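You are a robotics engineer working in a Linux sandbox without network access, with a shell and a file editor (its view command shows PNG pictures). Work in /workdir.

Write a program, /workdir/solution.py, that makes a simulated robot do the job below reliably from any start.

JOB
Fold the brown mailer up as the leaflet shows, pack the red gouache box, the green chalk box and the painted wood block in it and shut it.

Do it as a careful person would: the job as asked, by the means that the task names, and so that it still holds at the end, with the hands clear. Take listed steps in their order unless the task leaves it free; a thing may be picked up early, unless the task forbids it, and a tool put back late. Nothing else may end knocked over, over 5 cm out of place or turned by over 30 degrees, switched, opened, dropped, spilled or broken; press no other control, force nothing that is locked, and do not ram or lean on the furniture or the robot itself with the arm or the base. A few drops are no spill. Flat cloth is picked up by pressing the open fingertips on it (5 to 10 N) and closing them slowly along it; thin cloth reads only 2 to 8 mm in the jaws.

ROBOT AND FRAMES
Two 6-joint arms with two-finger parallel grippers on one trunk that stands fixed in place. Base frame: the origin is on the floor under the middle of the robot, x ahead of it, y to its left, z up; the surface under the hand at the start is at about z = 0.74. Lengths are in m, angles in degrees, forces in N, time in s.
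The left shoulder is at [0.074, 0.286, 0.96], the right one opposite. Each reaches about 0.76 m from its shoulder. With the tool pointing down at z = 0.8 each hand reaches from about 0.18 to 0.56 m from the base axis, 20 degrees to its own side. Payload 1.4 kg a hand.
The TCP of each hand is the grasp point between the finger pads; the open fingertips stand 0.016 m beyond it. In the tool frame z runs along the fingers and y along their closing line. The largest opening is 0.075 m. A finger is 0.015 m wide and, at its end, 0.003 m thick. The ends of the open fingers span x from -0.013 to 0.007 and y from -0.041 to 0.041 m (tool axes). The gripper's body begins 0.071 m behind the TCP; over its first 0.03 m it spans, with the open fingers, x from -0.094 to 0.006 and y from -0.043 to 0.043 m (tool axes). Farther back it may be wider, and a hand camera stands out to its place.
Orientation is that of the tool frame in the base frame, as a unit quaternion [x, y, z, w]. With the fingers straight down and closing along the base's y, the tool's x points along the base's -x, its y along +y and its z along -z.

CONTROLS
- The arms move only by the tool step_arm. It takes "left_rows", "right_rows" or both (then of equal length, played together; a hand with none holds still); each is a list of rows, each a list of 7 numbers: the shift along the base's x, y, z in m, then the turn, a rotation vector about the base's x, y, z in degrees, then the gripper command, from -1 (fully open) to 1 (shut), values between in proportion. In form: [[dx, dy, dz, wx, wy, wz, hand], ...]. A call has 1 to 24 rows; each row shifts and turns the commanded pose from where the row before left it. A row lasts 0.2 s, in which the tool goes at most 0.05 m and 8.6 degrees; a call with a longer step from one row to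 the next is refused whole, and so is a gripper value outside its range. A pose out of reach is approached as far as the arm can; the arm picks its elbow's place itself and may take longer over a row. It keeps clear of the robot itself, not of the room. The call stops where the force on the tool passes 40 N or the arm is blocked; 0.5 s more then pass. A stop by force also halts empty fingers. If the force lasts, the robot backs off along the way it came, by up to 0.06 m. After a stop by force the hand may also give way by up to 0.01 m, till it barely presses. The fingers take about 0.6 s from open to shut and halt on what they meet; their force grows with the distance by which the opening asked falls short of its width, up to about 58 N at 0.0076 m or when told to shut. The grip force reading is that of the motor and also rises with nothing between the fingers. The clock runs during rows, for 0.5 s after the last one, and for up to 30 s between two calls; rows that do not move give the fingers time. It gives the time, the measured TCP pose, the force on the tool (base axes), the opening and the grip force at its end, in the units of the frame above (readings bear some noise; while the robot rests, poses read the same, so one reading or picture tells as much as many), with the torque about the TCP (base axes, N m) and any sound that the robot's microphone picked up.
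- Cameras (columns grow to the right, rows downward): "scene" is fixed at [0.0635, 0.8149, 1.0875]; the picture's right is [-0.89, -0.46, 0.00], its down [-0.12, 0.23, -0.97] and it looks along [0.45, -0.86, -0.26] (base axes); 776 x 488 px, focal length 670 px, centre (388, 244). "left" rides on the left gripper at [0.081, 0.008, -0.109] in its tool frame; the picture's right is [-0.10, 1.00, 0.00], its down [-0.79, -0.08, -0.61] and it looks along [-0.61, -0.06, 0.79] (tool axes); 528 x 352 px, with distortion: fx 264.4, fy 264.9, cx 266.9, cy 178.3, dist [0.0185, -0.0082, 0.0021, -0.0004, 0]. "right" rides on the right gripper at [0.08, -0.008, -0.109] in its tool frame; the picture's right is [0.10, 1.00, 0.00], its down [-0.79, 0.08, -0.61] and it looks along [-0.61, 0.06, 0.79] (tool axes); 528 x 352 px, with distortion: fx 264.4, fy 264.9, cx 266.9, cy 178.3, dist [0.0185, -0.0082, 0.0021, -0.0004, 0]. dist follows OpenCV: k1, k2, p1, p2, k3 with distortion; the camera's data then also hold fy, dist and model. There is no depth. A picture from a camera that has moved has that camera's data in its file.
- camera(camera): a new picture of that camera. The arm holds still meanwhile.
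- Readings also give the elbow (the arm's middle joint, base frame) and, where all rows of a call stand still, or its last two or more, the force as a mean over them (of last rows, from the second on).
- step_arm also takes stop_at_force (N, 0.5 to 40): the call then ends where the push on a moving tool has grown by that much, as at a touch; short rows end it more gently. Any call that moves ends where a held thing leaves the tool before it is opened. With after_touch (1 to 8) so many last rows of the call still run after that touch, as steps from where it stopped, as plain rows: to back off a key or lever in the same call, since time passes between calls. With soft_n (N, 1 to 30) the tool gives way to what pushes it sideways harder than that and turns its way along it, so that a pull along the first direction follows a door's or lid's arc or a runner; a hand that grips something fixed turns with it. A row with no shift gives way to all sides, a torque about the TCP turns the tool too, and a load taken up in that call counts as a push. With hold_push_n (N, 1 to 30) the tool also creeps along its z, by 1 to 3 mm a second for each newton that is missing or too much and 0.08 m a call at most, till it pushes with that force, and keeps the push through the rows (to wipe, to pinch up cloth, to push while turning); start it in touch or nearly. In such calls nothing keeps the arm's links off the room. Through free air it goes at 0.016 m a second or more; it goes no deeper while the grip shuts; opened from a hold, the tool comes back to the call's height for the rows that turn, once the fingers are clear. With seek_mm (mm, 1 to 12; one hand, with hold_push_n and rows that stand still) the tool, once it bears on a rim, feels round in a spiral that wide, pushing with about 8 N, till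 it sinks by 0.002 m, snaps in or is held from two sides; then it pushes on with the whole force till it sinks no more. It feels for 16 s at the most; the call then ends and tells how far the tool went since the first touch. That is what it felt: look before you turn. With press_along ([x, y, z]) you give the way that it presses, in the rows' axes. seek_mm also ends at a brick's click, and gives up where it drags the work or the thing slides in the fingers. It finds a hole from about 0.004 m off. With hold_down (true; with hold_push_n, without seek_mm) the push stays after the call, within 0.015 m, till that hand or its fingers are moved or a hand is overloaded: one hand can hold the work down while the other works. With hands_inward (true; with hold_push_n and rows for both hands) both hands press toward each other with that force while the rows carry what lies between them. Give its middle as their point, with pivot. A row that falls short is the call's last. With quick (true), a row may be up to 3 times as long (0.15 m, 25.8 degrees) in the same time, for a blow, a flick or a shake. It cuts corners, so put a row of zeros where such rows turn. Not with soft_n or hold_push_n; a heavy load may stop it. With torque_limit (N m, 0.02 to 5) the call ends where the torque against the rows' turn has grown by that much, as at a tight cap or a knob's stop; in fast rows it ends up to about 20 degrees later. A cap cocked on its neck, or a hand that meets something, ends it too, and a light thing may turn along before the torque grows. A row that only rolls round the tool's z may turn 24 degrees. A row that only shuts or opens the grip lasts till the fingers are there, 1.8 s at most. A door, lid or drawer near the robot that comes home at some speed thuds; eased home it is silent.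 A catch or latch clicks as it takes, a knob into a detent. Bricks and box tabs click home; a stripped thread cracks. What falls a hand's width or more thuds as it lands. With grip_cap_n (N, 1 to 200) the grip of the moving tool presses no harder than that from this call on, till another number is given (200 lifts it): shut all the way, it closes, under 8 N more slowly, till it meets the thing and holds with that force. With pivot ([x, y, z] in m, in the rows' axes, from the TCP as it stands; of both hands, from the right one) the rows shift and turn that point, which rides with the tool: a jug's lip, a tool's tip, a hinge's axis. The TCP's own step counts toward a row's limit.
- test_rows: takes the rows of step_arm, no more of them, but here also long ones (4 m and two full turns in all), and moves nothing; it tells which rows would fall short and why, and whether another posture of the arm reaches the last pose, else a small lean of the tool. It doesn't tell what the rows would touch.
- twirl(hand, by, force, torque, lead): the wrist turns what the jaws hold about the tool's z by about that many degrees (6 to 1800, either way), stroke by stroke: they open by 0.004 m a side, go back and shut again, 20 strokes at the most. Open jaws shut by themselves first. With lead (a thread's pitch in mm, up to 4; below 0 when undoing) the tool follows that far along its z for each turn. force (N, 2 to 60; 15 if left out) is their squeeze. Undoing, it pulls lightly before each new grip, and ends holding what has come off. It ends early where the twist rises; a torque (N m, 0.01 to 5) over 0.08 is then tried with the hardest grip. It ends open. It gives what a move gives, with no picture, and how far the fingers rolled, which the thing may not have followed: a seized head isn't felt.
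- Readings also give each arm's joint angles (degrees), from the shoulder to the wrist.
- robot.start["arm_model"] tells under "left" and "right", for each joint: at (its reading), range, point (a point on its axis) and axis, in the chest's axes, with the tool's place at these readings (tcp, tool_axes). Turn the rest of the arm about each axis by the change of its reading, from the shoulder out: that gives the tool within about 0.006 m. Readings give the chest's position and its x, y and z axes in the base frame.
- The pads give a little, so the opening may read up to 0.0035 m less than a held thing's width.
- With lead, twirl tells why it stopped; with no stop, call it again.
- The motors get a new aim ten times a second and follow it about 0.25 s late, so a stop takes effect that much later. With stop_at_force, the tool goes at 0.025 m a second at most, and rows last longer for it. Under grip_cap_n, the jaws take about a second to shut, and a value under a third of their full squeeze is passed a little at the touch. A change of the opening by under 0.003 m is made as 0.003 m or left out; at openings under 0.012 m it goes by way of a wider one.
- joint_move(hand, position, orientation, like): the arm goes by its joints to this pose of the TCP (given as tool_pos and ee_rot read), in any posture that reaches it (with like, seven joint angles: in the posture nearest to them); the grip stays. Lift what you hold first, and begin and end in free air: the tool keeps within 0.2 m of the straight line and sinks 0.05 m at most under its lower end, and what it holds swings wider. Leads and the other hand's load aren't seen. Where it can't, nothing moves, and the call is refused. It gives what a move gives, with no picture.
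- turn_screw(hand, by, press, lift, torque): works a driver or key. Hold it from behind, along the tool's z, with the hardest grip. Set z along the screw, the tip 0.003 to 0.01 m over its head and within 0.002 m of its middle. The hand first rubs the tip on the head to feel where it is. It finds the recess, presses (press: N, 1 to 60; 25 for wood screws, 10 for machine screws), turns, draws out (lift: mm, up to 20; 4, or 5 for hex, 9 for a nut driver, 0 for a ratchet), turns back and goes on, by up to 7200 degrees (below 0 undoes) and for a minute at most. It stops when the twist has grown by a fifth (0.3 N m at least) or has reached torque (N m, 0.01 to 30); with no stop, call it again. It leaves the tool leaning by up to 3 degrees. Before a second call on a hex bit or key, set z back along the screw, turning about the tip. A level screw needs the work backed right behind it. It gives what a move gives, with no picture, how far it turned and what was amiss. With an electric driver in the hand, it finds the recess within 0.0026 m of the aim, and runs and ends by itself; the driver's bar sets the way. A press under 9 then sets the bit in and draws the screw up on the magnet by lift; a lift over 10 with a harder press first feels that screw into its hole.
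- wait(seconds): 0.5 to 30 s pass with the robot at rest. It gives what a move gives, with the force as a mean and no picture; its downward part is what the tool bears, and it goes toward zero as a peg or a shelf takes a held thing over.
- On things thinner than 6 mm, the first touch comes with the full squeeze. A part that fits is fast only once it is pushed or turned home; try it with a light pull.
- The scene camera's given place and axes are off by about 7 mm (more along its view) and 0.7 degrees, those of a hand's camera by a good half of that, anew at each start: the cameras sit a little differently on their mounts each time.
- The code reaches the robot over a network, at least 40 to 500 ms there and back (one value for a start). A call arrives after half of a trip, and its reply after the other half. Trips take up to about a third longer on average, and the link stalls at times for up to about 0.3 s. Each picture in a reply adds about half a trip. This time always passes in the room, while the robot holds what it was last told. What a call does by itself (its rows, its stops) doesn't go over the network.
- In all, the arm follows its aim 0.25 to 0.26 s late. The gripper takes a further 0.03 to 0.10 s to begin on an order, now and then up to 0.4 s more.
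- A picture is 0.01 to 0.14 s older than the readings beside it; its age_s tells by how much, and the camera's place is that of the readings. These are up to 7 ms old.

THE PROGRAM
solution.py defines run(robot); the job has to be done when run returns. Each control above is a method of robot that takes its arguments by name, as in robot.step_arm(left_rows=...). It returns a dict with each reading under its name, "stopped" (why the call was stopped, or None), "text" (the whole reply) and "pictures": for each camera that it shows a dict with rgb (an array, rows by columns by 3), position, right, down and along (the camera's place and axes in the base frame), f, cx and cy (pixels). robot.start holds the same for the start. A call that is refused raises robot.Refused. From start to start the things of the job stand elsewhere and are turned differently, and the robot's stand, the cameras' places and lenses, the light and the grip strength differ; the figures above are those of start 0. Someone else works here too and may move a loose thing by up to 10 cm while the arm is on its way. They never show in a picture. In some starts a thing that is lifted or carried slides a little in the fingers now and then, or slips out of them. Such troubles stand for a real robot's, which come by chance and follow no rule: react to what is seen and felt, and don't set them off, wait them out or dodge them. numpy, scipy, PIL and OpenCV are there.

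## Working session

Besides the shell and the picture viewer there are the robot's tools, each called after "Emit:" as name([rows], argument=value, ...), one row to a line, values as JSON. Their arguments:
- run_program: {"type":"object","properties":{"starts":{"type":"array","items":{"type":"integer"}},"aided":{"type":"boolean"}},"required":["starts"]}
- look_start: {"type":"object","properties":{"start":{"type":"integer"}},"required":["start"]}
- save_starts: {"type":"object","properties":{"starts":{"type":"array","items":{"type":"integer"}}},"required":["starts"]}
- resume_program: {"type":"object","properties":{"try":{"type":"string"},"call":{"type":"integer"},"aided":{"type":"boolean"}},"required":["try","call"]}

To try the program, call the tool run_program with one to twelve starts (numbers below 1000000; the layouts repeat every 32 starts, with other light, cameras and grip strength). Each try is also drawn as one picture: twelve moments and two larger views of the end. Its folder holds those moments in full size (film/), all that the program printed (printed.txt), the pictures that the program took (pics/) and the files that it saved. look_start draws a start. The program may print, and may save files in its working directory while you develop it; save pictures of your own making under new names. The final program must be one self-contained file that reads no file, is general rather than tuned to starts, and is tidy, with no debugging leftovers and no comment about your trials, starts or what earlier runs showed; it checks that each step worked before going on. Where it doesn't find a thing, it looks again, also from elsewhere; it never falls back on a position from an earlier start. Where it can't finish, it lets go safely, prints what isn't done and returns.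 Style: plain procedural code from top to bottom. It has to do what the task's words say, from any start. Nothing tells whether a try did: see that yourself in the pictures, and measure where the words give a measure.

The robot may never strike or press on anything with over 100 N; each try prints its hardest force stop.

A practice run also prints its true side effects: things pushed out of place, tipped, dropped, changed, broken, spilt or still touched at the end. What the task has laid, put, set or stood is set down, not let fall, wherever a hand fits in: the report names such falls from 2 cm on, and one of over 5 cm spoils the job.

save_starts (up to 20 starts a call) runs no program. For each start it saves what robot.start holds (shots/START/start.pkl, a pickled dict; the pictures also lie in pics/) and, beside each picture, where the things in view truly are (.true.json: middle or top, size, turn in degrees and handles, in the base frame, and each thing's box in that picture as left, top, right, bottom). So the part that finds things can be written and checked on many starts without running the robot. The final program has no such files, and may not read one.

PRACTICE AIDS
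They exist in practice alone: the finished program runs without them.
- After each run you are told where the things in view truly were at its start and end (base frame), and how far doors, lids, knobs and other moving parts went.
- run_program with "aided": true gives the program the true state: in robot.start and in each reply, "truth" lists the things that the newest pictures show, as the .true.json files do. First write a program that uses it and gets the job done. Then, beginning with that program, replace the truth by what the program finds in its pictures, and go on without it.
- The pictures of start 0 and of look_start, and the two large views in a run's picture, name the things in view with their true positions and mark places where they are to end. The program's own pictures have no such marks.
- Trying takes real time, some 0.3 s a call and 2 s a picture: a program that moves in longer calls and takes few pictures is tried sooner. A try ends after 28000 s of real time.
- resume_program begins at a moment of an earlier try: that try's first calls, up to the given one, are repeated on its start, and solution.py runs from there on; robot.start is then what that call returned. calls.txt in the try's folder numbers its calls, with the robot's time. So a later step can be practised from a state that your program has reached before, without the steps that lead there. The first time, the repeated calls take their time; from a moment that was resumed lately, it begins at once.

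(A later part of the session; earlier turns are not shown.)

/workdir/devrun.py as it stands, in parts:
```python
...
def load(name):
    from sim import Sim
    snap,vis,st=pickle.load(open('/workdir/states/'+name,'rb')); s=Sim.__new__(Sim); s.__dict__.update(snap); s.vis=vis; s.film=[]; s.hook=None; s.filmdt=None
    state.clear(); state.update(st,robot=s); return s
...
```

```bash
cd /workdir; cat sim.py; cat guard.py; cat clr.py
```

```text
"""Home-made stand-in for the robot and the mailer, for designing motions."""
import numpy as np, mujoco, cv2, json, pickle, copy
from scipy.spatial import ConvexHull
from scipy.spatial.transform import Rotation as Rot
import guard
from dev import fk, ik, jac, Rz, R0
H=('left','right'); DT=0.001
def mirror(P): return [(-u,v) for u,v in P[::-1]]
def rect(u0,u1,v0,v1): return [(u0,v0),(u1,v0),(u1,v1),(u0,v1)]
# name: parent, pivot(u,v), axis, outline, hinge length
PAN={'base':(None,(0,0),None,rect(-90.7,90.7,-56.5,56.5),0),
 'front wall':('base',(0,-56.5),(-1,0,0),rect(-87.4,87.4,-125,-56.5),175),
 'back wall':('base',(0,56.5),(1,0,0),rect(-87.4,87.4,56.5,125.7),175),
 'lid':('back wall',(0,125.7),(1,0,0),rect(-79.7,79.7,125.7,235.3),160),
 'tuck flap':('lid',(0,235.3),(1,0,0),[(-77,235.3),(77,235.3),(77,277),(74.5,288),(66,296),(55,299),(-55,299),(-66,296),(-74.5,288),(-77,277)],152)}
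for sd,s in(('right',1),('left',-1)):
    f=(lambda P:P) if s>0 else mirror; ax=(0,-s,0)
    ear=[(89.4,60),(139,60),(141.5,62),(141.5,107),(118,121.5),(89.4,122.5)]
    PAN[sd+' back ear']=('back wall',(87.4*s,91.7),ax,f(ear),63)
    PAN[sd+' front ear']=('front wall',(87.4*s,-91.7),ax,f([(u,-v) for u,v in ear[::-1]]),63)
    PAN[sd+' outer wall']=('base',(90.7*s,0),ax,f(rect(90.7,159.8,-57.5,57.5)),113)
    PAN[sd+' wall top']=(sd+' outer wall',(159.8*s,0),ax,f(rect(159.8,166.7,-52,52)),104)
    PAN[sd+' inner wall']=(sd+' wall top',(166.7*s,0),ax,f([(166.7,-52),(233,-51),(233,51),(166.7,52)]),104)
    PAN[sd+' lid wing']=('lid',(79.7*s,179),ax,f([(79.7,128),(99.5,132.7),(109,138.3),(118.3,146.2),(130.4,159.3),(142,175.5),(142,208),(79.7,230)]),103)
ITEMS={'red gouache box':((78,46,17),(150,30,40)),'green chalk box':((72,42,16),(15,80,55)),'painted wood block':((66,50,16),(150,195,215))}
def fpiece(levels,s):
    return np.array([(x,s*y,z) for z,x0,y0,y1 in levels for x in(x0,6) for y in(y0,y1)])/1000
FING=[[(16,-5,0,2.2),(0,-24,0,4.8),(-10,-34,0,6.5)],[(-10,-34,0,6.5),(-20,-44,.3,10),(-34,-64,1,17)],[(-34,-64,1,17),(-46,-97,2,22),(-55,-97,2,24)],[(-55,-50,2,24),(-70,-50,2,24)]]
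def box(c,h): return np.array([(c[0]+a*h[0],c[1]+b*h[1],c[2]+d*h[2]) for a in(-1,1) for b in(-1,1) for d in(-1,1)],float)
def cyl(a,b,r,n=8):
    a=np.array(a,float);b=np.array(b,float);d=(b-a)/np.linalg.norm(b-a);e=np.cross(d,[.3,.5,.8]);e/=np.linalg.norm(e);f=np.cross(d,e)
    return np.array([p+r*(e*np.cos(t)+f*np.sin(t)) for p in(a,b) for t in np.arange(n)*2*np.pi/n])
def faces(V):
    h=ConvexHull(V); out={}
    for eq,s in zip(h.equations,h.simplices): out.setdefault(tuple(np.round(eq,4)),set()).update(s)
    F=[]
    for eq,ix in out.items():
        n=np.array(eq[:3]); P=V[list(ix)]; c=P.mean(0); e=P[0]-c; f=np.cross(n,e); F.append((n,P[np.argsort(np.arctan2((P-c)@f,(P-c)@e))]))
    return F
S=lambda x:' '.join('%.6g'%v for v in np.ravel(x))
CAMS={'left':([.081,.008,-.109],[[-.0995,.995,0],[-.7885,-.0789,-.6099],[-.6069,-.0607,.7925]]),'right':([.08,-.008,-.109],[[.0995,.995,0],[-.7885,.0789,-.6099],[-.6069,.0607,.7925]])}
class Refused(Exception): pass
class Sim:
    Refused=Refused
    def __init__(s,start=15,mailer=None,err=0,seed=0,mu=1.0,kc=.48,keep=0.6,edge=None,items=None,aided=True,render=True,fric=1.0):
        rng=s.rng=np.random.default_rng(seed); st=pickle.load(open(f'/workdir/shots/{start}/start.pkl','rb')); T={}
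        for c in('scene','left','right'):
            for t in json.load(open(f'/workdir/shots/{start}/pics/000_{c}.true.json'))['things']: T[t['name']]=t
        mx,my,yaw=mailer or (*T['brown mailer']['centre'][:2],T['brown mailer']['yaw'])
        for n,(x,y,w,*z) in zip(ITEMS,items or []): T[n]=dict(centre=[x,y],yaw=w,z=sum(z))
        s.edge=edge or EDGE.get(start,mx-0.19); s.keep=keep; s.kc=kc; s.aided=aided; s.render=render; s.vis=[]; A=[]
        def geom(body,V,col,fr=0.5,mass=None,ct=1,ca=1,pr=0,name=''):
            n=len(A); A.append(f'<mesh name="m{n}" vertex="{S(V)}"/>'); s.vis.append((body,faces(np.array(V)),col,np.array(V)))
            return f'<geom name="{name}#{n}" type="mesh" mesh="m{n}" friction="{fr} .005 .0001" priority="{pr}" contype="{ct}" conaffinity="{ca}" mass="{mass or 0}"/>'
        W=f'<geom name="table" type="box" pos="{s.edge+.5} 0 .69" size=".5 .9 .05" friction=".6 .005 .0001" priority="1"/>'; s.vis.append(('world',faces(box((s.edge+.5,0,.72),(.5,.9,.02))),(133,149,138),None))
        W+=geom('world',box((.045,0,.8615),(.105,.5,.0315)),(55,55,60),name='platform')
        lx=s.edge+.5; W+=geom('world',np.array([(lx+a,y,z) for y in(-.2,.2) for a,z in((0,.74),(.004,.74),(.17,1.02),(.174,1.02))]),(235,235,228),name='leaflet')
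        I=lambda m,p=(0,0,0),i=1e-3:f'<inertial pos="{S(p)}" mass="{m}" diaginertia="{i} {i} {i}"/>'
        s.fr={}
        for h in H:
            g=1 if h=='right' else -1; ct=2 if g>0 else 4; kw=dict(ct=ct,ca=7-ct)
            fl=np.radians([.3,1.45,1.0,1.7,1.5,1.8])*[80,80,80,10,10,10]*fric*(1+err*rng.uniform(-.2,.2,6)); s.fr[h]=fl
            J=lambda j,ax:f'<joint name="{h}{j}" axis="{S(ax)}" armature="{.032 if j<3 else .003}" damping="{5 if j<3 else 1.2}" frictionloss="{fl[j]}" solreffriction=".004 1" solimpfriction=".99 .999 .001" stiffness="{80 if j<3 else 10}" ref="{90 if j in(2,4) else 0}"/>'
            B=lambda n,p:f'<body name="{h}{n}" pos="{S(p)}" gravcomp="1">'
            W+=B(0,(.06,-.3*g,.96))+J(0,(0,0,g))+I(.3)+geom(h+'0',cyl((0,0,-.065),(0,0,.03),.04),(50,50,52),ct=0,ca=0)
            W+=B(1,(.02,0,0))+J(1,(0,1,0))+I(1.47,(0,0,.13),.01)+geom(h+'1',cyl((0,0,0),(0,0,.28),.035),(215,215,215),name=h+' upper',ct=0,ca=0)
            W+=B(2,(0,0,.264))+J(2,(0,1,0))+I(.98,(.12,0,.05),.006)+geom(h+'2',cyl((0,0,.05),(.245,0,.06),.032),(215,215,215),name=h+' fore',**kw)
            W+=B(3,(.245,0,.06))+J(3,(0,1,0))+I(.47,(.05,0,.04))+geom(h+'3',cyl((0,-.035,0),(0,.035,0),.032),(50,50,52),name=h+' wrist',**kw)+geom(h+'3',cyl((.074,0,.03),(.074,0,.095),.031),(50,50,52),name=h+' motor',**kw)
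            W+=B(4,(.074,0,0))+J(4,(0,0,-g))+I(.4,(.01,0,0))+geom(h+'4',cyl((-.025,0,0),(.04,0,0),.029),(50,50,52),name=h+' wrist',**kw)
            W+=B(5,(0,0,0))+J(5,(g,0,0))+I(.55,(.07,0,0))
            t=h+'tool'; W+=f'<body name="{t}" pos=".1663 0 -.044" xyaxes="0 0 -1 0 1 0" gravcomp="1">'
            W+=geom(t,box((-.044,0,-.078),(.05,.043,.007)),(50,50,52),name=h+' body',**kw)+geom(t,cyl((-.044,0,-.085),(-.044,0,-.128),.029),(50,50,52),name=h+' body',**kw)+geom(t,box((-.083,0,-.097),(.01,.012,.013)),(50,50,52),name=h+' body',**kw)
            n0=len(s.vis); W+=geom(t,cyl((-.02,0,-.122),(.08,-.008*g,-.122),.005,4),(50,50,52),name=h+' stalk',**kw)+geom(t,box((.089,-.008*g,-.12),(.014,.014,.014)),(50,50,52),name=h+' camera',**kw)
            s.__dict__.setdefault('own',{})[h]=(n0,n0+1)
            for k in(1,-1):
                W+=f'<body name="{h}f{k}" gravcomp="1"><joint name="{h}f{k}" type="slide" axis="0 {k} 0" armature=".3" damping="150"/>'+I(.07,(-.03,0,-.04),1e-4)+''.join(geom(f'{h}f{k}',fpiece(L,k),(45,45,48),fr=mu,pr=1,name=f'{h} finger{k}.{i}',**kw) for i,L in enumerate(FING))+'</body>'
            W+='</body>'*7
        def panel(n):
            par,pv,ax,P,L=PAN[n]; P=np.array(P,float); V=np.array([(*(p-pv),z) for p in P for z in(-1.5,1.5)])/1000; m=ConvexHull(P).volume*.6e-6
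            if par: o=f'<body name="{n}" gravcomp=".8" pos="{S((np.array(pv)-PAN[par][1])/1000)} 0"><joint name="{n}" axis="{S(ax)}" stiffness="{kc*L/1000}" damping="{L*2e-5}" armature="4e-5" frictionloss=".01" solreffriction=".004 1" solimpfriction=".9999 .9999 .001" range="{-2 if n=='lid' else -140} 178"/>'
            else: o=f'<body name="base" pos="{mx} {my} .7415" euler="0 0 {yaw}"><freejoint/>'
            return o+geom(n,V,(195,160,118),fr=.5,mass=m,name=n)+''.join(panel(c) for c in PAN if PAN[c][0]==n)+'</body>'
        W+=panel('base')
        for n,(sz,col) in ITEMS.items():
            t=T[n]; W+=f'<body name="{n}" pos="{S(t["centre"][:2])} {.74+sz[2]/2000+t.get('z',0)}" euler="0 0 {t["yaw"]}"><freejoint/>'+geom(n,box((0,0,0),np.array(sz)/2000),col,mass=.03,name=n)+'</body>'
        X=''.join(f'<exclude body1="{a}" body2="{b}"/>' for sd in H for a,b in[(sd+' outer wall',sd+' inner wall'),('back wall',sd+' lid wing'),(sd+' back ear',sd+' lid wing'),(sd+' back ear','lid'),(sd+' back ear',sd+' front ear')])
        E=''.join(f'<joint joint1="{h}f1" joint2="{h}f-1" solref=".003 1" solimp=".99 .999 .001"/>' for h in H)
        s.m=m=mujoco.MjModel.from_xml_string(f'<mujoco><option timestep="{DT}" integrator="implicitfast" cone="elliptic" impratio="20" noslip_iterations="2"><flag multiccd="enable"/></option><default><geom solref=".003 1" solimp=".97 .995 .0005"/></default><asset>{"".join(A)}</asset><worldbody>{W}</worldbody><contact>{X}</contact><equality>{E}</equality></mujoco>')
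        s.d=d=mujoco.MjData(m); s.qa={h:[m.joint(f'{h}{j}').qposadr[0] for j in range(6)] for h in H}
        s.fa={h:[(m.joint(f'{h}f{k}').qposadr[0],m.joint(f'{h}f{k}').dofadr[0]) for k in(1,-1)] for h in H}
        s.cr=[n for n in PAN if n!='base']; s.ca=np.array([m.joint(n).qposadr[0] for n in s.cr]); s.cd=np.array([m.joint(n).dofadr[0] for n in s.cr]); s.cj=np.array([m.joint(n).id for n in s.cr])
        s.off={}; s.mount={}; s.cmd={}; s.g={}; s.gs={}; s.qc={}
        for h in H:
            s.cmd[h]=(np.array(st[h+'_tool_pos']),Rot.from_quat(st[h+'_ee_rot']).as_matrix()); q=ik(h,*s.cmd[h])[0]; s.qc[h]=q
            o=rng.normal(0,2.3,6)*[.6,.5,.7,1.2,1,1.2]; J=jac(h,ik(h,np.array([.36,.1 if h=='left' else -.1,.78]),np.diag([-1.,1,-1]))[0])[:3,:3]; Jf=jac(h,ik(h,np.array([.36,.1 if h=='left' else -.1,.78]),np.diag([-1.,1,-1]))[0])[:3]
            o[:3]-=np.degrees(np.linalg.solve(J,Jf@np.radians(o)-rng.normal(0,.003,3))); s.off[h]=o*err
            s.mount[h]=(err*rng.normal(0,.0023,3),Rot.from_rotvec(err*rng.normal(0,.25,3),degrees=True).as_matrix())
            d.qpos[s.qa[h]]=m.qpos_spring[s.qa[h]]=np.radians(q+s.off[h]); s.g[h]=-1; s.gs[h]=.075
            for a,_ in s.fa[h]: d.qpos[a]=.0375
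        s.scene={k:v for k,v in st['pictures']['scene'].items() if k!='rgb'}; s.mount['scene']=(err*rng.normal(0,.004,3),Rot.from_rotvec(err*rng.normal(0,.4,3),degrees=True).as_matrix())
        s.lock={h:False for h in H}; s.sounds=[]; s.t=0; s.queue=[]; s.film=[]; s.filmdt=None; s.touch={}; s.peak=0; s.cap={h:58 for h in H}; s.F={h:np.zeros(3) for h in H}; s.ncalls=0; s.amin=np.zeros(len(s.cr)); s.amax=np.zeros(len(s.cr)); s.hook=None
        s.gname=[m.geom(i).name.split('#')[0] for i in range(m.ngeom)]
        mujoco.mj_forward(m,d); s.run(.1); s.t=0; s.start=s.reply(); s.start['pictures']={c:s.picture(c) for c in('scene',)+H} if render else {}
    def ang(s): return dict(zip(s.cr,np.degrees(s.d.qpos[s.ca])))
    def run(s,T,target=None):
        m,d=s.m,s.d; n=int(round(T/.005)); q0=dict(s.qc); f6=np.zeros(6)
        for i in range(n):
            if target: s.qc={h:q0[h]+(target[h]-q0[h])*(i+1)/n for h in H}
            s.queue.append((dict(s.qc),dict(s.g))); qc,g=s.queue[0] if len(s.queue)<30 else s.queue.pop(0)
            for h in H:
                m.qpos_spring[s.qa[h]]=np.radians(qc[h]+s.off[h]); want=.0375*(1-g[h]) if g[h]<1 else -.008
                s.gs[h]+=np.clip(want-s.gs[h],-.000625,.000625); gap=sum(d.qpos[a] for a,_ in s.fa[h])
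                f=np.clip(7600*(s.gs[h]-gap),-s.cap[h],58)+(20000*-gap if gap<0 else 0)
                for _,a in s.fa[h]: d.qfrc_applied[a]=f
            th=d.qpos[s.ca]; r=getattr(s,'rest',0*th); s.amin=np.minimum(s.amin,th); s.amax=np.maximum(s.amax,th); y=np.radians(13); mx=np.maximum(s.amax,-s.amin)
            sg=np.sign(th); A=np.abs(th); r=r*sg; slow=np.maximum(0,s.keep/.6*.57*A-.12); fast=np.maximum(0,s.keep/.6*.49*A-.11)
            r=np.where((slow>r)&(A>y),r+(slow-r)*.005/3.5,r); r=np.where(A>y,np.maximum(r,fast),r)*sg
            back=np.radians(31); r=np.where(r>0,np.minimum(r,np.maximum(th+back,0)),np.maximum(r,np.minimum(th-back,0))); m.qpos_spring[s.ca]=r
            M=s.kc*np.array([PAN[c][4]*(1.35 if 'top' in c else 1) for c in s.cr])/1000
            k=.84*M*np.interp(mx,[.5,1.2],[1.12,1])/np.maximum(.28,.531*mx+.147); s.rest=r; kf=.16*M/.02
            s.anchor=np.clip(getattr(s,'anchor',th),th-.02,th+.02); m.jnt_stiffness[s.cj]=k+kf; m.qpos_spring[s.ca]=(k*r+kf*s.anchor)/(k+kf); m.dof_frictionloss[s.cd]=0
            for h in H:
                i0,i1,i2=[s.cr.index(h+x) for x in(' outer wall',' wall top',' inner wall')]; a=th[[i0,i1,i2]]
                tip=-69.1*np.cos(a[0])-6.9*np.cos(a[0]+a[1])-67*np.cos(a.sum()); z=69.1*np.sin(a[0])+6.9*np.sin(a[0]+a[1])+67*np.sin(a.sum())
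                if not s.lock[h] and a.sum()>4.3 and tip<10.5 and z<5 and a[1]>1.25:
                    s.lock[h]=True; s.sounds.append('click')
                if s.lock[h]: m.qpos_spring[s.ca[[i0,i1,i2]]]=np.pi/2; m.jnt_stiffness[s.cj[[i0,i1,i2]]]=3; m.dof_damping[s.cd[[i0,i1,i2]]]=.02
            mujoco.mj_step(m,d,5); s.t+=.005
            if i%4==0:
                F={h:np.zeros(3) for h in H}
                for k in range(d.ncon):
                    c=d.contact[k]; a,b=s.gname[c.geom1],s.gname[c.geom2]
                    ra,rb=[x.split()[-1].startswith(('finger','body','camera','stalk','wrist','motor','fore')) for x in(a,b)]
                    if getattr(s,'cards',0) and not(ra or rb) and 'table' not in(a,b):
                        mujoco.mj_contactForce(m,d,k,f6); s.cards[a,b]=max(s.cards.get((a,b),0),f6[0])
                    if ra or rb or 'leaflet' in(a,b) or 'platform' in(a,b):
                        mujoco.mj_contactForce(m,d,k,f6); f=c.frame.reshape(3,3).T@f6[:3]
                        if ra: F[a.split()[0]]-=f
                        if rb: F[b.split()[0]]+=f
                        key=(a,b) if ra else (b,a); s.touch[key]=max(s.touch.get(key,0),f6[0])
                s.F=F; s.peak=max(s.peak,*[np.linalg.norm(f) for f in F.values()])
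            if s.filmdt and s.t>=len(s.film)*s.filmdt+s.film0: s.film.append((s.t,d.xpos.copy(),d.xmat.copy(),s.ang()))
    def record(s,dt): s.film=[]; s.filmdt=dt; s.film0=s.t
    def q(s,h): return np.degrees(s.d.qpos[s.qa[h]])-s.off[h]
    def gap(s,h): return max(0,sum(s.d.qpos[a] for a,_ in s.fa[h]))
    def truth(s):
        out=[]
        for n,b in[('brown mailer','base')]+[(n,n) for n in ITEMS]:
            b=s.d.body(b); R=b.xmat.reshape(3,3); out.append(dict(name=n,centre=b.xpos.tolist(),yaw=round(float(np.degrees(np.arctan2(R[1,0],R[0,0]))),1),tilt=round(float(np.degrees(np.arccos(min(1,R[2,2]))))),size=list(np.array(ITEMS.get(n,[(181,113,3)])[0])/1000)))
        return out+[dict(name='brown mailer '+n,now=round(float(a),1)) for n,a in s.ang().items()]
    def reply(s,stopped=None,note=''):
        r=dict(stopped=stopped,time=round(s.t,1),pictures={},text='time: %.1f'%s.t+note+(''.join('\nsound: '+x for x in s.sounds))); s.sounds=[]
        for h in H:
            q=s.q(h); p,R=fk(h,q); r.update({h+'_tool_pos':np.round(p,4).tolist(),h+'_ee_rot':np.round(Rot.from_matrix(R).as_quat(),3).tolist(),h+'_contact_force':np.round(s.F[h],1).tolist(),h+'_finger_gap':round(s.gap(h),4),h+'_gripper_force':round(max(0,-s.d.qfrc_applied[s.fa[h][0][1]]),1),h+'_joint angles':np.round(np.insert(q,2,0),1).tolist()})
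        if s.aided: r['truth']=s.truth()
        s.ncalls+=1
        if s.hook: s.hook(s)
        return r
    def step_arm(s,left_rows=None,right_rows=None,grip_cap_n=None,stop_at_force=None):
        rows={h:v for h,v in zip(H,(left_rows,right_rows)) if v}; n=len(next(iter(rows.values()))); assert 1<=n<=24 and all(len(v)==n for v in rows.values())
        for h,v in rows.items():
            if grip_cap_n: s.cap[h]=min(58,grip_cap_n)
            for x in v:
                if np.linalg.norm(x[:3])>.05 or np.linalg.norm(x[3:6])>8.6 or abs(x[6])>1: raise Refused('row too long')
        s.run(.1); note=''
        for i in range(n):
            tg=dict(s.qc)
            for h,v in rows.items():
                x=v[i]; c=(s.cmd[h][0]+x[:3],Rot.from_rotvec(x[3:6],degrees=True).as_matrix()@s.cmd[h][1]); q,mg=ik(h,*c)
                if mg<0: note+=f'\n{h} hand out of reach, approached as far as the arm can: row {i+1} {q}'; continue
                s.cmd[h]=c; tg[h]=q; s.g[h]=x[6]
            s.clear=min(getattr(s,'clear',999),guard.clearance(*[(1000*s.cmd[h][0],s.cmd[h][1]) for h in H]))
            s.run(.2,tg)
            if note: break
        s.run(.5); return s.reply(note=note)
    def wait(s,seconds): s.run(seconds); return s.reply()
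    def camera(s,camera):
        s.run(.1); r=dict(stopped=None,text='taken',pictures={camera:s.picture(camera) if s.render else None}); s.ncalls+=1
        if s.aided: r['truth']=s.truth()
        return r
    def picture(s,c):
        dp,dR=s.mount[c]
        if c=='scene':
            cam=dict(s.scene); A=dR@np.array([cam['right'],cam['down'],cam['along']]).T; p=cam['position']+dp; size=(776,488); skip=()
        else:
            pc,Ac=map(np.array,CAMS[c]); p,R=fk(c,s.q(c)); A=R@Ac.T
            cam=dict(position=p+R@pc,right=A[:,0],down=A[:,1],along=A[:,2],f=264.4,fy=264.4,cx=266.9,cy=178.3,dist=np.zeros(5),age_s=.03)
            p,R=fk(c,s.q(c)+s.off[c]); p=p+R@(pc+dp); A=R@dR@Ac.T; size=(528,352); skip=s.own[c]
        im=s.draw(p,A,cam['f']*2,(cam['cx']*2+.5,cam['cy']*2+.5),(size[0]*2,size[1]*2),skip=skip)
        im=cv2.GaussianBlur(cv2.resize(im,size,interpolation=cv2.INTER_AREA),(0,0),.6)+s.rng.normal(0,2.5,(size[1],size[0],3))
        cam['rgb']=np.clip(im,0,255).astype('u1'); return cam
    def draw(s,p,A,f,c,size,xs=None,skip=(),outline=False):
        xp,xm=xs or (s.d.xpos,s.d.xmat); im=np.full((size[1],size[0],3),(170,165,160),'f4'); Z=np.zeros((size[1],size[0]),'f4'); light=np.array([-.35,.45,.82])
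        X=((np.arange(size[0])-c[0])/f).astype('f4'); Y=((np.arange(size[1])-c[1])/f).astype('f4')
        for k,(b,F,col,_) in enumerate(s.vis):
            if k in skip: continue
            i=s.m.body(b).id; R=xm[i].reshape(3,3); Rc=A.T@R; t=A.T@(xp[i]-p)
            for n,P in F:
                Q=P@Rc.T+t; nc=Rc@n; dd=nc@Q[0]
                if dd>-1e-6 or Q[:,2].max()<.02: continue
                if Q[:,2].min()<.02:
                    L=[]
                    for a,e in zip(Q,np.roll(Q,-1,0)):
                        if a[2]>=.02: L.append(a)
                        if (a[2]>=.02)!=(e[2]>=.02): L.append(a+(e-a)*(.02-a[2])/(e[2]-a[2]))
                    Q=np.array(L)
                g=Q[:,:2]/Q[:,2:]*f+c; x0,y0=np.maximum(np.floor(g.min(0)).astype(int),0); x1,y1=np.minimum(np.ceil(g.max(0)).astype(int)+1,size)
                if x1<=x0 or y1<=y0: continue
                mk=np.zeros((y1-y0,x1-x0),'u1'); pts=np.round((g-(x0,y0))*16).astype('i4'); cv2.fillConvexPoly(mk,pts,1,shift=4)
                if outline: cv2.polylines(mk,[pts],True,2,shift=4)
                w=np.minimum((nc[0]*X[None,x0:x1]+nc[1]*Y[y0:y1,None]+nc[2])/dd,1/Q[:,2].min()); ok=(mk>0)&(w>Z[y0:y1,x0:x1]); Z[y0:y1,x0:x1][ok]=w[ok]
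                sh=.55+.2*(R@n)[2]+.3*max(0,(R@n)@light); sh*=.45 if b in PAN and abs(n[2])<.5 else 1
                cc=np.array(col)*sh*(2.2 if outline and col[0]<60 and b not in ITEMS else 1)
                if outline and b.startswith('left') and b not in PAN: cc=cc*(.8,.9,1.35)
                im[y0:y1,x0:x1][ok]=cc
                if outline: im[y0:y1,x0:x1][ok&(mk==2)]=cc*.6
        return im
    def view(s,az=200,el=30,dist=.6,at=None,size=(400,320),xs=None):
        at=(xs[0] if xs else s.d.xpos)[s.m.body('base').id]+[0,0,.06] if at is None else np.array(at); a,e=np.radians([az,el]); z=-np.array([np.cos(a)*np.cos(e),np.sin(a)*np.cos(e),np.sin(e)]); x=np.cross(z,[0,0,1]); x/=np.linalg.norm(x)
        return np.clip(s.draw(at-z*dist,np.c_[x,np.cross(z,x),z],size[0]*1.45,(size[0]/2,size[1]/2),size,xs,skip=(1,),outline=True),0,255).astype('u1')[...,::-1].copy()
    def sheet(s,name='v/f.png',n=12,cols=4,t0=None,t1=None,**kw):
        F=[f for f in s.film if (t0 is None or f[0]>=t0) and (t1 is None or f[0]<=t1)]; ims=[]
        for i in np.linspace(0,len(F)-1,n).round().astype(int):
            t,xp,xm,a=F[i]; im=s.view(xs=(xp,xm),**kw); cv2.putText(im,'%.1f'%t,(4,16),0,.55,(0,0,255),2); ims.append(im)
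        cv2.imwrite('/workdir/'+name,np.vstack([np.hstack(ims[i:i+cols]) for i in range(0,n,cols)]))
    def touched(s,least=.05):
        t=s.touch; s.touch={}; p=s.peak; s.peak=0; return 'peak %.0f '%p+'; '.join(f'{a}|{b} {f:.1f}' for (a,b),f in t.items() if f>least)
    def snapshot(s): return copy.deepcopy({k:v for k,v in s.__dict__.items() if k not in('vis','film','hook')})
    def restore(s,snap): s.__dict__.update(copy.deepcopy(snap))
EDGE={0:.28,1:.25,4:.16,6:.15,9:.29,11:.14,13:.2,17:.19,20:.245,22:.3,27:.25,29:.12,15:.235}
import numpy as np
from motion import *
X=[42,49,52,44]
T=np.linspace(0,1,6)
def balls(hand,p,R):
    q,_=inverse(hand,p,R)
    rot=rot_z(-hand*q[0]); pos=np.array([60,300*hand,960.])+rot@[20,0,0]; rot=rot@rot_y(q[1]); el=pos+rot@[0,0,264]; rot=rot@rot_y(q[2]-90); w4=el+rot@[245,0,60]
    rot=rot@rot_y(q[3]); w5=w4+rot@[74,0,0]; P=[];r=[]
    def cap(a,b,r0,r1=None):
        for t in T: P.append(a+t*(b-a)); r.append(r0+t*((r0 if r1 is None else r1)-r0))
    tool=lambda *v:p+R@np.array(v,float)
    cap(el,w4,42); cap(w4,w5,49); cap(w5,w5+rot@[0,0,52],44); cap(w5,tool(-44,0,-96),33)
    cap(tool(-44,0,-50),tool(0,0,10),15,3); cap(tool(81,8*hand,-115),tool(30,0,-120),18,6)
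    for x in(0,-44,-88): cap(tool(x,42,-75),tool(x,-42,-75),7)
    return np.array(P),np.array(r)
def clearance(L,R):
    a,r=balls(1,*L); b,_=balls(-1,*R); return (np.linalg.norm(a[:,None]-b,axis=-1)-r[:,None]-r).min()
"""offline clearance of the hand to mailer panels"""
import numpy as np
from steps import *
from sim import FING,fpiece,box,cyl
from scipy.spatial import ConvexHull
def surf(V,n=150,rng=np.random.default_rng(0)):
    h=ConvexHull(V); P=[V]
    for s in h.simplices:
        for a,b in((0,1),(1,2),(2,0)):
            L=np.linalg.norm(V[s[a]]-V[s[b]]); t=np.linspace(0,1,int(L/3)+2)[:,None]; P.append(V[s[a]]*(1-t)+V[s[b]]*t)
        A=np.linalg.norm(np.cross(V[s[1]]-V[s[0]],V[s[2]]-V[s[0]]))/2; P.append(rng.dirichlet([1,1,1],int(A/25))@V[s])
    return np.vstack(P)
FP={k:np.vstack([surf(1000*fpiece(L,k)) for L in FING]) for k in(1,-1)}
BODY=np.vstack([surf(1000*v) for v in(box((-.044,0,-.078),(.05,.043,.007)),cyl((-.044,0,-.085),(-.044,0,-.128),.029),box((-.083,0,-.097),(.01,.012,.013)),cyl((-.02,0,-.122),(.08,0,-.122),.007,4),box((.089,0,-.12),(.014,.022,.014)))])
MOT=np.vstack([surf(cyl((0,0,30),(0,0,95),31)),surf(cyl((-25,0,0),(40,0,0),29)),surf(cyl((-74,-35,0),(-74,35,0),32))])
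def hand_points(hand,k,skip=14):
    R=k['rot']; tcp=k['at']-16*R[:,2]; P=[FP[s]+[0,s*max(k['gap'],0)/2,0] for s in(1,-1)]; P=np.vstack([p[p[:,2]<16-skip] for p in P]+[BODY])@R.T+tcp
    q,m=inverse(hand,tcp,R); Rw=rot_z(-hand*q[0])@rot_y(q[1]+q[2]-90+q[3]); w=tcp-166.3*R[:,2]-44*R[:,0]
    return np.vstack([P,MOT@Rw.T+w]),m
def panel_dist(P,pose,folds,names=None):
    Rs,Ss=panel_frames(pose,folds); out={}
    for (n,_),C,R,S in zip(PANELS.items(),CORNERS,Rs,Ss):
        if names and n not in names: continue
        L=(P-S)@R; C=C[:,:2]; A=C; B=np.roll(C,-1,0); d=B-A; t=np.clip(((L[:,None,:2]-A)*d).sum(2)/(d*d).sum(1),0,1)
        e=np.linalg.norm(L[:,None,:2]-A-t[...,None]*d,axis=2).min(1); cr=d[:,0]*(L[:,None,1]-A[:,1])-d[:,1]*(L[:,None,0]-A[:,0]); x=A[:,0]+(L[:,None,1]-A[:,1])/np.where(d[:,1]==0,1e-9,d[:,1])*d[:,0]; e[(((A[:,1]>L[:,None,1])!=(B[:,1]>L[:,None,1]))&(L[:,None,0]<x)).sum(1)%2==1]=0
        out[n]=np.hypot(e,L[:,2]).min()-1.5
    return out
def report(hand,k,folds,skip=14,lim=15,pose=None):
    P,m=hand_points(hand,k,skip); D=panel_dist(P,state['box'] if pose is None else pose,folds); D['table']=P[:,2].min()-TABLE
    D['platform']=np.linalg.norm(np.maximum(0,np.abs(P-[45,0,861])-[105,500,32]),axis=1).min(); D['joint']=m*2
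    return {n:round(v) for n,v in D.items() if v<lim}
def setup(box=(400,0,-90)):
    state.update({'box':np.array(box,float),1:{},-1:{}})
```

View /workdir/start0/pics/000_scene.png

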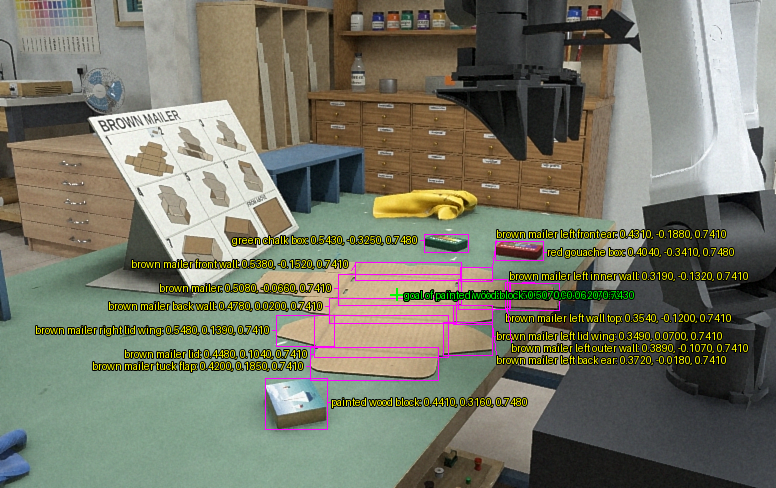

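```bash
cd /workdir; cat it2.py; cat t9.py; cat t11.py; cat t4.py; cat sheet.py; cat last; ls runs | tail -30; ls states
```

```text
from devrun import *
import json,sys,glob
ims=[]
for n in (12,15):
    _,st=pickle.load(open(f'runs/020_start{n}/survey.pkl','rb')); state.clear(); state.update(st)
    T={}
    for c in('scene','left','right'):
        for t in json.load(open(f'shots/{n}/pics/000_{c}.true.json'))['things']: T[t['name']]=t
    pics=[]
    for f in sorted(glob.glob(f'runs/020_start{n}/pics/*.png')):
        if 'scene' in f or '/000' in f: continue
        j=json.load(open(f[:-3]+'json')); h=1 if 'left' in f else -1
        if not pics: print(f,list(j))
        j['rgb']=cv2.imread(f)[...,::-1]
        try: pics.append(picture_from(h,j))
        except KeyError as e: print(j.keys(),e); raise
    pics=pics[:22]; t0=time.time()
    for it in ITEMS:
        o=[]
        for i,pic in enumerate(pics):
            if (pic['hand']>0)!=(it[0]=='p'): continue
            sc,p=search_item(it,pic,[410,350*pic['hand']],250)
            if sc>.4:
                p2,ag=fit_item(it,pic,p); t=T[it]; d=p2-[t['centre'][0]*1000,t['centre'][1]*1000,t['yaw']]; d[2]=wrap(d[2],180); o.append('%d:%.2f/%.2f(%.0f,%.0f,%.0f)'%(i,sc,ag,*d))
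        print(n,it,*o)
    print(time.time()-t0, 'box', state['box'], T['brown mailer']['centre'],T['brown mailer']['yaw'])
    ims.append(np.hstack([cv2.cvtColor(np.uint8(state['free']*255)[::-1,::-1],8)[:300],*[cv2.resize(np.uint8(p['rgb'])[...,::-1],(450,300)) for p in pics[-2:]]]))
cv2.imwrite('v/i.png',np.vstack(ims))
from devrun import *
import solution,devrun
SHOW[0]=4
s=preset({'front wall':(135,77),'back wall':(138,80),'tuck flap':(30,8),'front ear':(150,83),'back ear':(140,80)},box=(.395,0,-90))
solution.full=lambda:note('full'); solution.snap=lambda:0; solution.mark=lambda n:0; solution.need=lambda *a:0; import steps; steps.clicked=lambda:False
solution.go()
from devrun import *
s=load('tuck'); hand=1
move(hand, dict(at=place(hand, 45, 185, 150))); note('a',1)
move(hand, at_wing(hand, -20, 0, 105)); note('b',1)
for part in np.array_split(np.linspace(-35, 125, 17),6):
    move(hand,*[at_wing(hand, a, np.interp(a, [45, 85, 125], [0, 66, 58])) for a in part]); note('%d'%part[-1],1)
from devrun import *
import sys
SHOW[0]=3
def prep(w,ear=100):
    import steps; n=steps.note; steps.note=lambda *a:None
    s=preset({'front wall':(w*1.72,w),'back wall':(w*1.72,w),'tuck flap':(30,8),'front ear':(150,83),'back ear':(140,80)},box=(.395,0,-90))
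    move(-1,*hold_astride(-1)); lift_side(1); save('lifted%d'%w); scoop_side(1); steps.note=n; note('in',1); save('in%d'%w)
if sys.argv[1]=='p': prep(int(sys.argv[2]))
else:
    s=load('in'+sys.argv[1]); s.record(.2); t1=s.t
    state['box']=state['box']+np.array([float(x) for x in sys.argv[2:5]] or 0)
    tip_side(1); draw_ears_down(-1); roll_side(1); press_crest(1); print('LOCK',s.lock['left'])
    s.sheet(name="v/f3.png",az=170,el=25,dist=.3,at=(.4,.08,.80),n=8,t0=t1+2,t1=s.t)
import sys,glob,cv2,numpy as np
d=sorted(glob.glob('/workdir/runs/*'))[-1] if len(sys.argv)<2 or sys.argv[1]=='-' else glob.glob('/workdir/runs/'+sys.argv[1]+'*')[0]
fs=[f for f in sorted(glob.glob(d+'/pics/*.png')) if '/000_' not in f]
if len(sys.argv)>2: fs=[f for f in fs if any(k in f.split('/')[-1] for k in sys.argv[2:])]
ims=[]
for f in fs:
    im=cv2.imread(f)
    im=cv2.resize(im,(528,352),interpolation=cv2.INTER_AREA) if im.shape[1]!=528 else im
    cv2.putText(im,f.split('/')[-1][:-4],(4,16),0,0.55,(0,255,255),2); ims.append(im)
n=min(3,len(ims))
while len(ims)%n: ims.append(0*ims[0])
cv2.imwrite('/workdir/v/s.png',np.vstack([np.hstack(ims[i:i+n]) for i in range(0,len(ims),n)]))
#!/bin/bash
d=$(ls -d /workdir/runs/* | sort | tail -1); echo $d; grep -v '^\s*$' $d/printed.txt | cut -c1-${1:-260}
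020_start15
021_start15
022_start15
023_start15
024_start15
025_start15
026_start15
027_start15
028_start15
029_start15
030_start15
031_start15
032_start15
033_start15
034_start15
035_start15
036_start15
037_start15
038_start15
039_start15
040_start15
041_start15
042_start15
043_start15
044_start15
045_start15
046_start15
047_start15
048_start15
049_start15
avg.npy
back
be
box
cal2.pkl
cal9.pkl
ears
ears79
ears86
front
in
in74
in78
in80
lifted
lifted74
lifted78
lifted80
pinched
s15a
s15b
s21a
sides
tuck
turned
walls
wings
```

```bash
cd /workdir; python3 - <<'E'
import json,numpy as np
for n in range(32):
    T={}
    for c in('scene','left','right'):
        for t in json.load(open(f'shots/{n}/pics/000_{c}.true.json'))['things']: T[t['name']]=t
    f=lambda k:'(%4d %4d %4d)'%(T[k]['centre'][0]*1000,T[k]['centre'][1]*1000,T[k]['yaw']) if k in T else '-'
    print(n,f('brown mailer'),f('red gouache box'),f('green chalk box'),f('painted wood block'))
E
```

```text
0 ( 508  -66   19) ( 404 -341    2) ( 543 -325  -10) ( 441  316  -42)
1 ( 453  125  -34) ( 320 -252   90) ( 551 -225   44) ( 412  461  126)
2 ( 364  -41  -94) ( 329 -324  178) ( 488 -299   14) ( 483  386 -164)
3 ( 425  114  -86) ( 364 -321  -19) ( 501 -307 -179) ( 466  424  102)
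4 ( 315  148  -84) ( 335 -217   47) ( 448 -181  -73) ( 286  497  -58)
5 ( 467   15  -91) ( 375 -299   39) ( 564 -279    1) ( 472  367  141)
6 ( 301   -7  -83) ( 226 -385 -120) ( 346 -372    7) ( 380  318  -53)
7 ( 416   35 -122) ( 313 -257    9) ( 411 -271 -135) ( 383  428   93)
8 ( 382   -9 -110) ( 309 -351  160) ( 411 -318  -69) ( 408  362   61)
9 ( 489  125 -166) ( 369 -243  -24) ( 595 -264  -67) ( 443  405  160)
10 ( 452  107 -124) ( 439 -248 -102) ( 592 -261  109) ( 431  420 -139)
11 ( 303    3 -109) ( 252 -318  -48) ( 391 -344    1) ( 375  361  141)
12 ( 461   27  -96) ( 418 -347  174) ( 578 -342   33) ( 526  372 -101)
13 ( 433  188 -134) ( 363 -204 -156) ( 493 -181 -143) ( 387  497  135)
14 ( 456   41  -37) ( 382 -271 -152) ( 575 -212   53) ( 490  429  -61)
15 ( 400  -52  -86) ( 382 -353 -162) ( 550 -374 -155) ( 470  342   14)
16 ( 368   65  -55) ( 315 -229 -128) ( 434 -251 -171) ( 351  447   16)
17 ( 397  110  -23) ( 337 -212   77) ( 421 -168  123) ( 332  448  -81)
18 ( 299   93 -104) ( 241 -254  -80) ( 439 -213   93) ( 315  423  130)
19 ( 408   20  -92) ( 306 -337  -98) ( 552 -372  -66) ( 466  360 -122)
20 ( 437  -85  -70) ( 350 -359   59) ( 529 -394  -30) ( 481  250  129)
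21 ( 332   41  -87) ( 261 -343    9) ( 430 -350  -45) ( 371  339  -80)
22 ( 500   79 -136) ( 360 -296   22) ( 593 -301  -74) ( 478  335  -82)
23 ( 320  168 -131) ( 222 -162 -136) ( 351 -154   -6) ( 287  491  -59)
24 ( 423   75 -122) ( 396 -319    3) ( 546 -266  116) ( 459  414  106)
25 ( 405  103 -127) ( 272 -252 -105) ( 492 -270  -72) ( 377  397  -13)
26 ( 416  -35  -79) ( 329 -369 -175) ( 482 -409  159) ( 448  294 -103)
27 ( 464   10 -158) ( 402 -345  -77) ( 512 -354   28) ( 448  341   45)
28 ( 375  114  -92) ( 326 -273 -150) ( 458 -255  -82) ( 335  425  107)
29 ( 312   15  -48) ( 296 -361 -173) ( 422 -412 -151) ( 286  293    9)
30 ( 436   27  -12) ( 374 -356   -4) ( 491 -345    1) ( 386  364  132)
31 ( 461   73  -55) ( 364 -300  -88) ( 507 -370   71) ( 383  357 -168)
```

```bash
cd /workdir; python3 it2.py; head -c 1500 runs/020_start15/printed.txt; cat runs/038_start15/printed.txt | grep -v '^\s*$' | cut -c1-200 | head -50
```

```text
runs/020_start12/pics/002_left.png ['position', 'right', 'down', 'along', 'f', 'cx', 'cy', 'fy', 'dist', 'model', 'age_s']
12 red gouache box
12 green chalk box 19:0.53/0.11(12,11,61)
12 painted wood block 0:0.86/0.98(-7,2,0)
2.242602586746216 box [458.7  27.7 -95.6] [0.461, 0.027, 0.741] -96.0
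runs/020_start15/pics/002_left.png ['position', 'right', 'down', 'along', 'f', 'cx', 'cy', 'fy', 'dist', 'model', 'age_s']
15 red gouache box 21:0.88/0.87(4,4,1)
15 green chalk box 17:0.94/0.86(2,3,2) 21:0.74/0.82(4,4,0)
15 painted wood block 0:0.74/0.66(-4,4,0) 20:0.97/0.96(-3,7,-0)
2.2549118995666504 box [401.4 -46.6 -85.7] [0.4, -0.052, 0.741] -86.0
 33  35 survey box(-1,-5,0)
cpu 8.7 [ 0.4 -0.8  0.7 -0.1  3.7 -2.7 -0.1 -0.3  0.   1.7 -0.5 -4.4  2.3 -4.3 -3.7] [  0.5   0.1  -0.8  -3.   -1.    6.3  -0.3  -0.3  -0.5  -0.1  -2.7  -5.4 -12.5  -7.4  -1.5] ['156:0.7', '200:0.6', '161:0.6', '151:0.5', '226:0.5', '197:0.4', '165:0.5', '177:0.5', '134:0.7', '112:0.6', '160:0.7', '151:0.8', '192:0.8', '176:0.9', '222:1.1', '200:1.1', '120:1.0', '122:0.8', '227:1.2', '191:1.1']
MARK survey call 33 real 103
far 780.0 goal [400. -50.   0.]
[-113   90] [200   0]
 34  46 press  l e(1,2,-1) w1 F(0,0,6) g0 r e(-2,-1,-1) w1 F(0,1,8) g0
 35  48 drag   l e(0,2,-1) w1 F(5,-2,4) g0 r e(-6,0,-1) w1 F(-5,1,7) g0 box(-4,-5,11)
 36  50 drag   l e(-2,1,-1) w1 F(4,-2,3) g0 r e(5,-1,1) w2 F(-5,1,4) g0 box(-2,-5,25)
 37  51 drag   l e(-4,1,-1) w2 F(4,0,3) g0 r e(1,0,2) w1 F(-5,2,5) g0 box(-3,-5,35)
 38  52 drag   l e(-7,1,-1) w2 F(4,-1,3) g0 r e(1,-1,1) w1 F(-4,2,6) g0
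 42  56 seen   box(-2,-5,-1)
   wanted [400.7 -48.3 -42.9] got [399.  -47.7 -50.3] 374
[-108  185] [113 -90]
 43  60 press  l e(1,1,-1) w1 F(0,-1,8) g0 r e(-3,2,-1) w1 F(1,0,9) g0
 44  62 drag   l e(-2,5,-1) w1 F(4,-4,4) g0 r e(-3,0,-1) w1 F(-4,-2,7) g0 box(-3,-2,7)
 45  63 drag   l e(0,2,-1) w1 F(3,-3,4) g0 r e(0,2,0) w1 F(-4,-2,6) g0 box(-1,-1,15)
 46  64 drag   l e(-1,0,-1) w1 F(4,-2,4) g0 r e(-1,1,0) w1 F(-5,-1,8) g0 box(0,-2,21)
 47  66 drag   l e(-4,2,-1) w2 F(5,-3,3) g0 r e(1,2,0) w1 F(-4,-2,8) g0
 51  69 seen   box(-2,-6,0)
   wanted [399.5 -48.8 -25.1] got [400.  -45.4 -28. ]  72 109 top    r e(-2,-30,-13) w5 F(-3,2,0) g60 F=5 box(-2,-4,0)
 75 120 top    r e(-1,5,-8) w1 F(-5,7,1) g60 F=60
 76 122 set    r e(-3,6,-5) w1 F(3,0,0) g60 F=27
 80 139 top    l e(1,5,-10) w1 F(1,7,-1) g60 T=34 box(-4,-3,0)
 83 149 top    l e(0,-5,-9) w2 F(-3,4,-1) g60 T=73
 84 151 set    l e(0,3,-4) w1 F(3,1,-1) g60 T=35
 85 156 hold   r e(-3,2,-3) w1 F(-2,1,21) g0 F=16 box(-3,0,0)
 86 164 pinch  l e(0,0,-3) w1 F(0,1,2) g2 T=40
 87 168 up     l e(1,10,-8) w2 F(-1,2,-4) g2 T=-10 Lid=7 B=77
 89 173 let go l e(4,0,1) w2 F(1,0,-1) g39 F=14 T=8 B=35 Lid=1
 90 178 under  l e(10,10,19) w3 F(-6,10,15) g0 Lid=-10 B=68 box(0,-1,-2)
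 91 181 142    l e(2,5,-1) w2 F(-5,7,5) g0 B=137 Lid=-1 rbe=-3 lbe=-3
 94 186 over   l e(5,-2,5) w1 F(-2,1,10) g0 B=140 rbe=-7 F=21 lbe=-7 box(2,-18,-4)
 95 196 dwelt  l e(5,-3,4) w1 F(0,3,10) g0 B=142 rbe=-12 lbe=-12
 97 200 free   l e(-2,-1,-6) w1 F(3,1,-2) g0 B=82 lbe=-1 rbe=-1 box(-2,-23,-3)
 99 206 set    r e(-3,-3,-2) w1 F(-4,0,-1) g0 B=79
MARK back call 99 real 346
102 209 look   box(-3,-7,0)
      agree 213 back 87/79 front 51/21 lid -1/0 tuck 8/8 back ear+1 -9/? back ear-1 -4/-1
105 219 hold   l e(-1,1,-2) w1 F(-1,0,20) g0
107 226 142    r e(-3,10,-4) w3 F(-3,6,6) g0 F=137 rfe=-3 lfe=-3
110 230 over   r e(-1,0,4) w2 F(-3,4,11) g0 F=141 rfe=-8 lfe=-8 box(0,9,1)
111 240 dwelt  r e(-1,-1,3) w2 F(-3,5,10) g0 F=143 rfe=-13 lfe=-13
113 245 free   r e(-3,5,-3) w0 F(-3,-1,0) g0 F=85 lfe=0 rfe=0 box(-1,23,2)
MARK front call 113 real 451
116 245 full   F=85 B=78 T=8 box(-1,23,2)
117 252 grip   l e(-1,6,-2) w2 F(-2,4,0) g2 F=87 B=76 box(0,5,0) tilt1
118 256 turned l e(0,2,-4) w0 F(2,-1,-1) g2 F=89 B=72 box(-1,-8,0)
119 259 free   l e(2,-3,1) w2 F(0,0,-1) g40 F=85 box(-3,-9,-1)
122 262 look   box(-1,-6,0)
      agree 466 back 73/? front 78/? lid -2/? tuck 8/? front ear+1 -1/-0 front ear-1 1/-0 back ear+1 -6/-1 back ear-1 -4/?
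MARK box call 122 real 515
```

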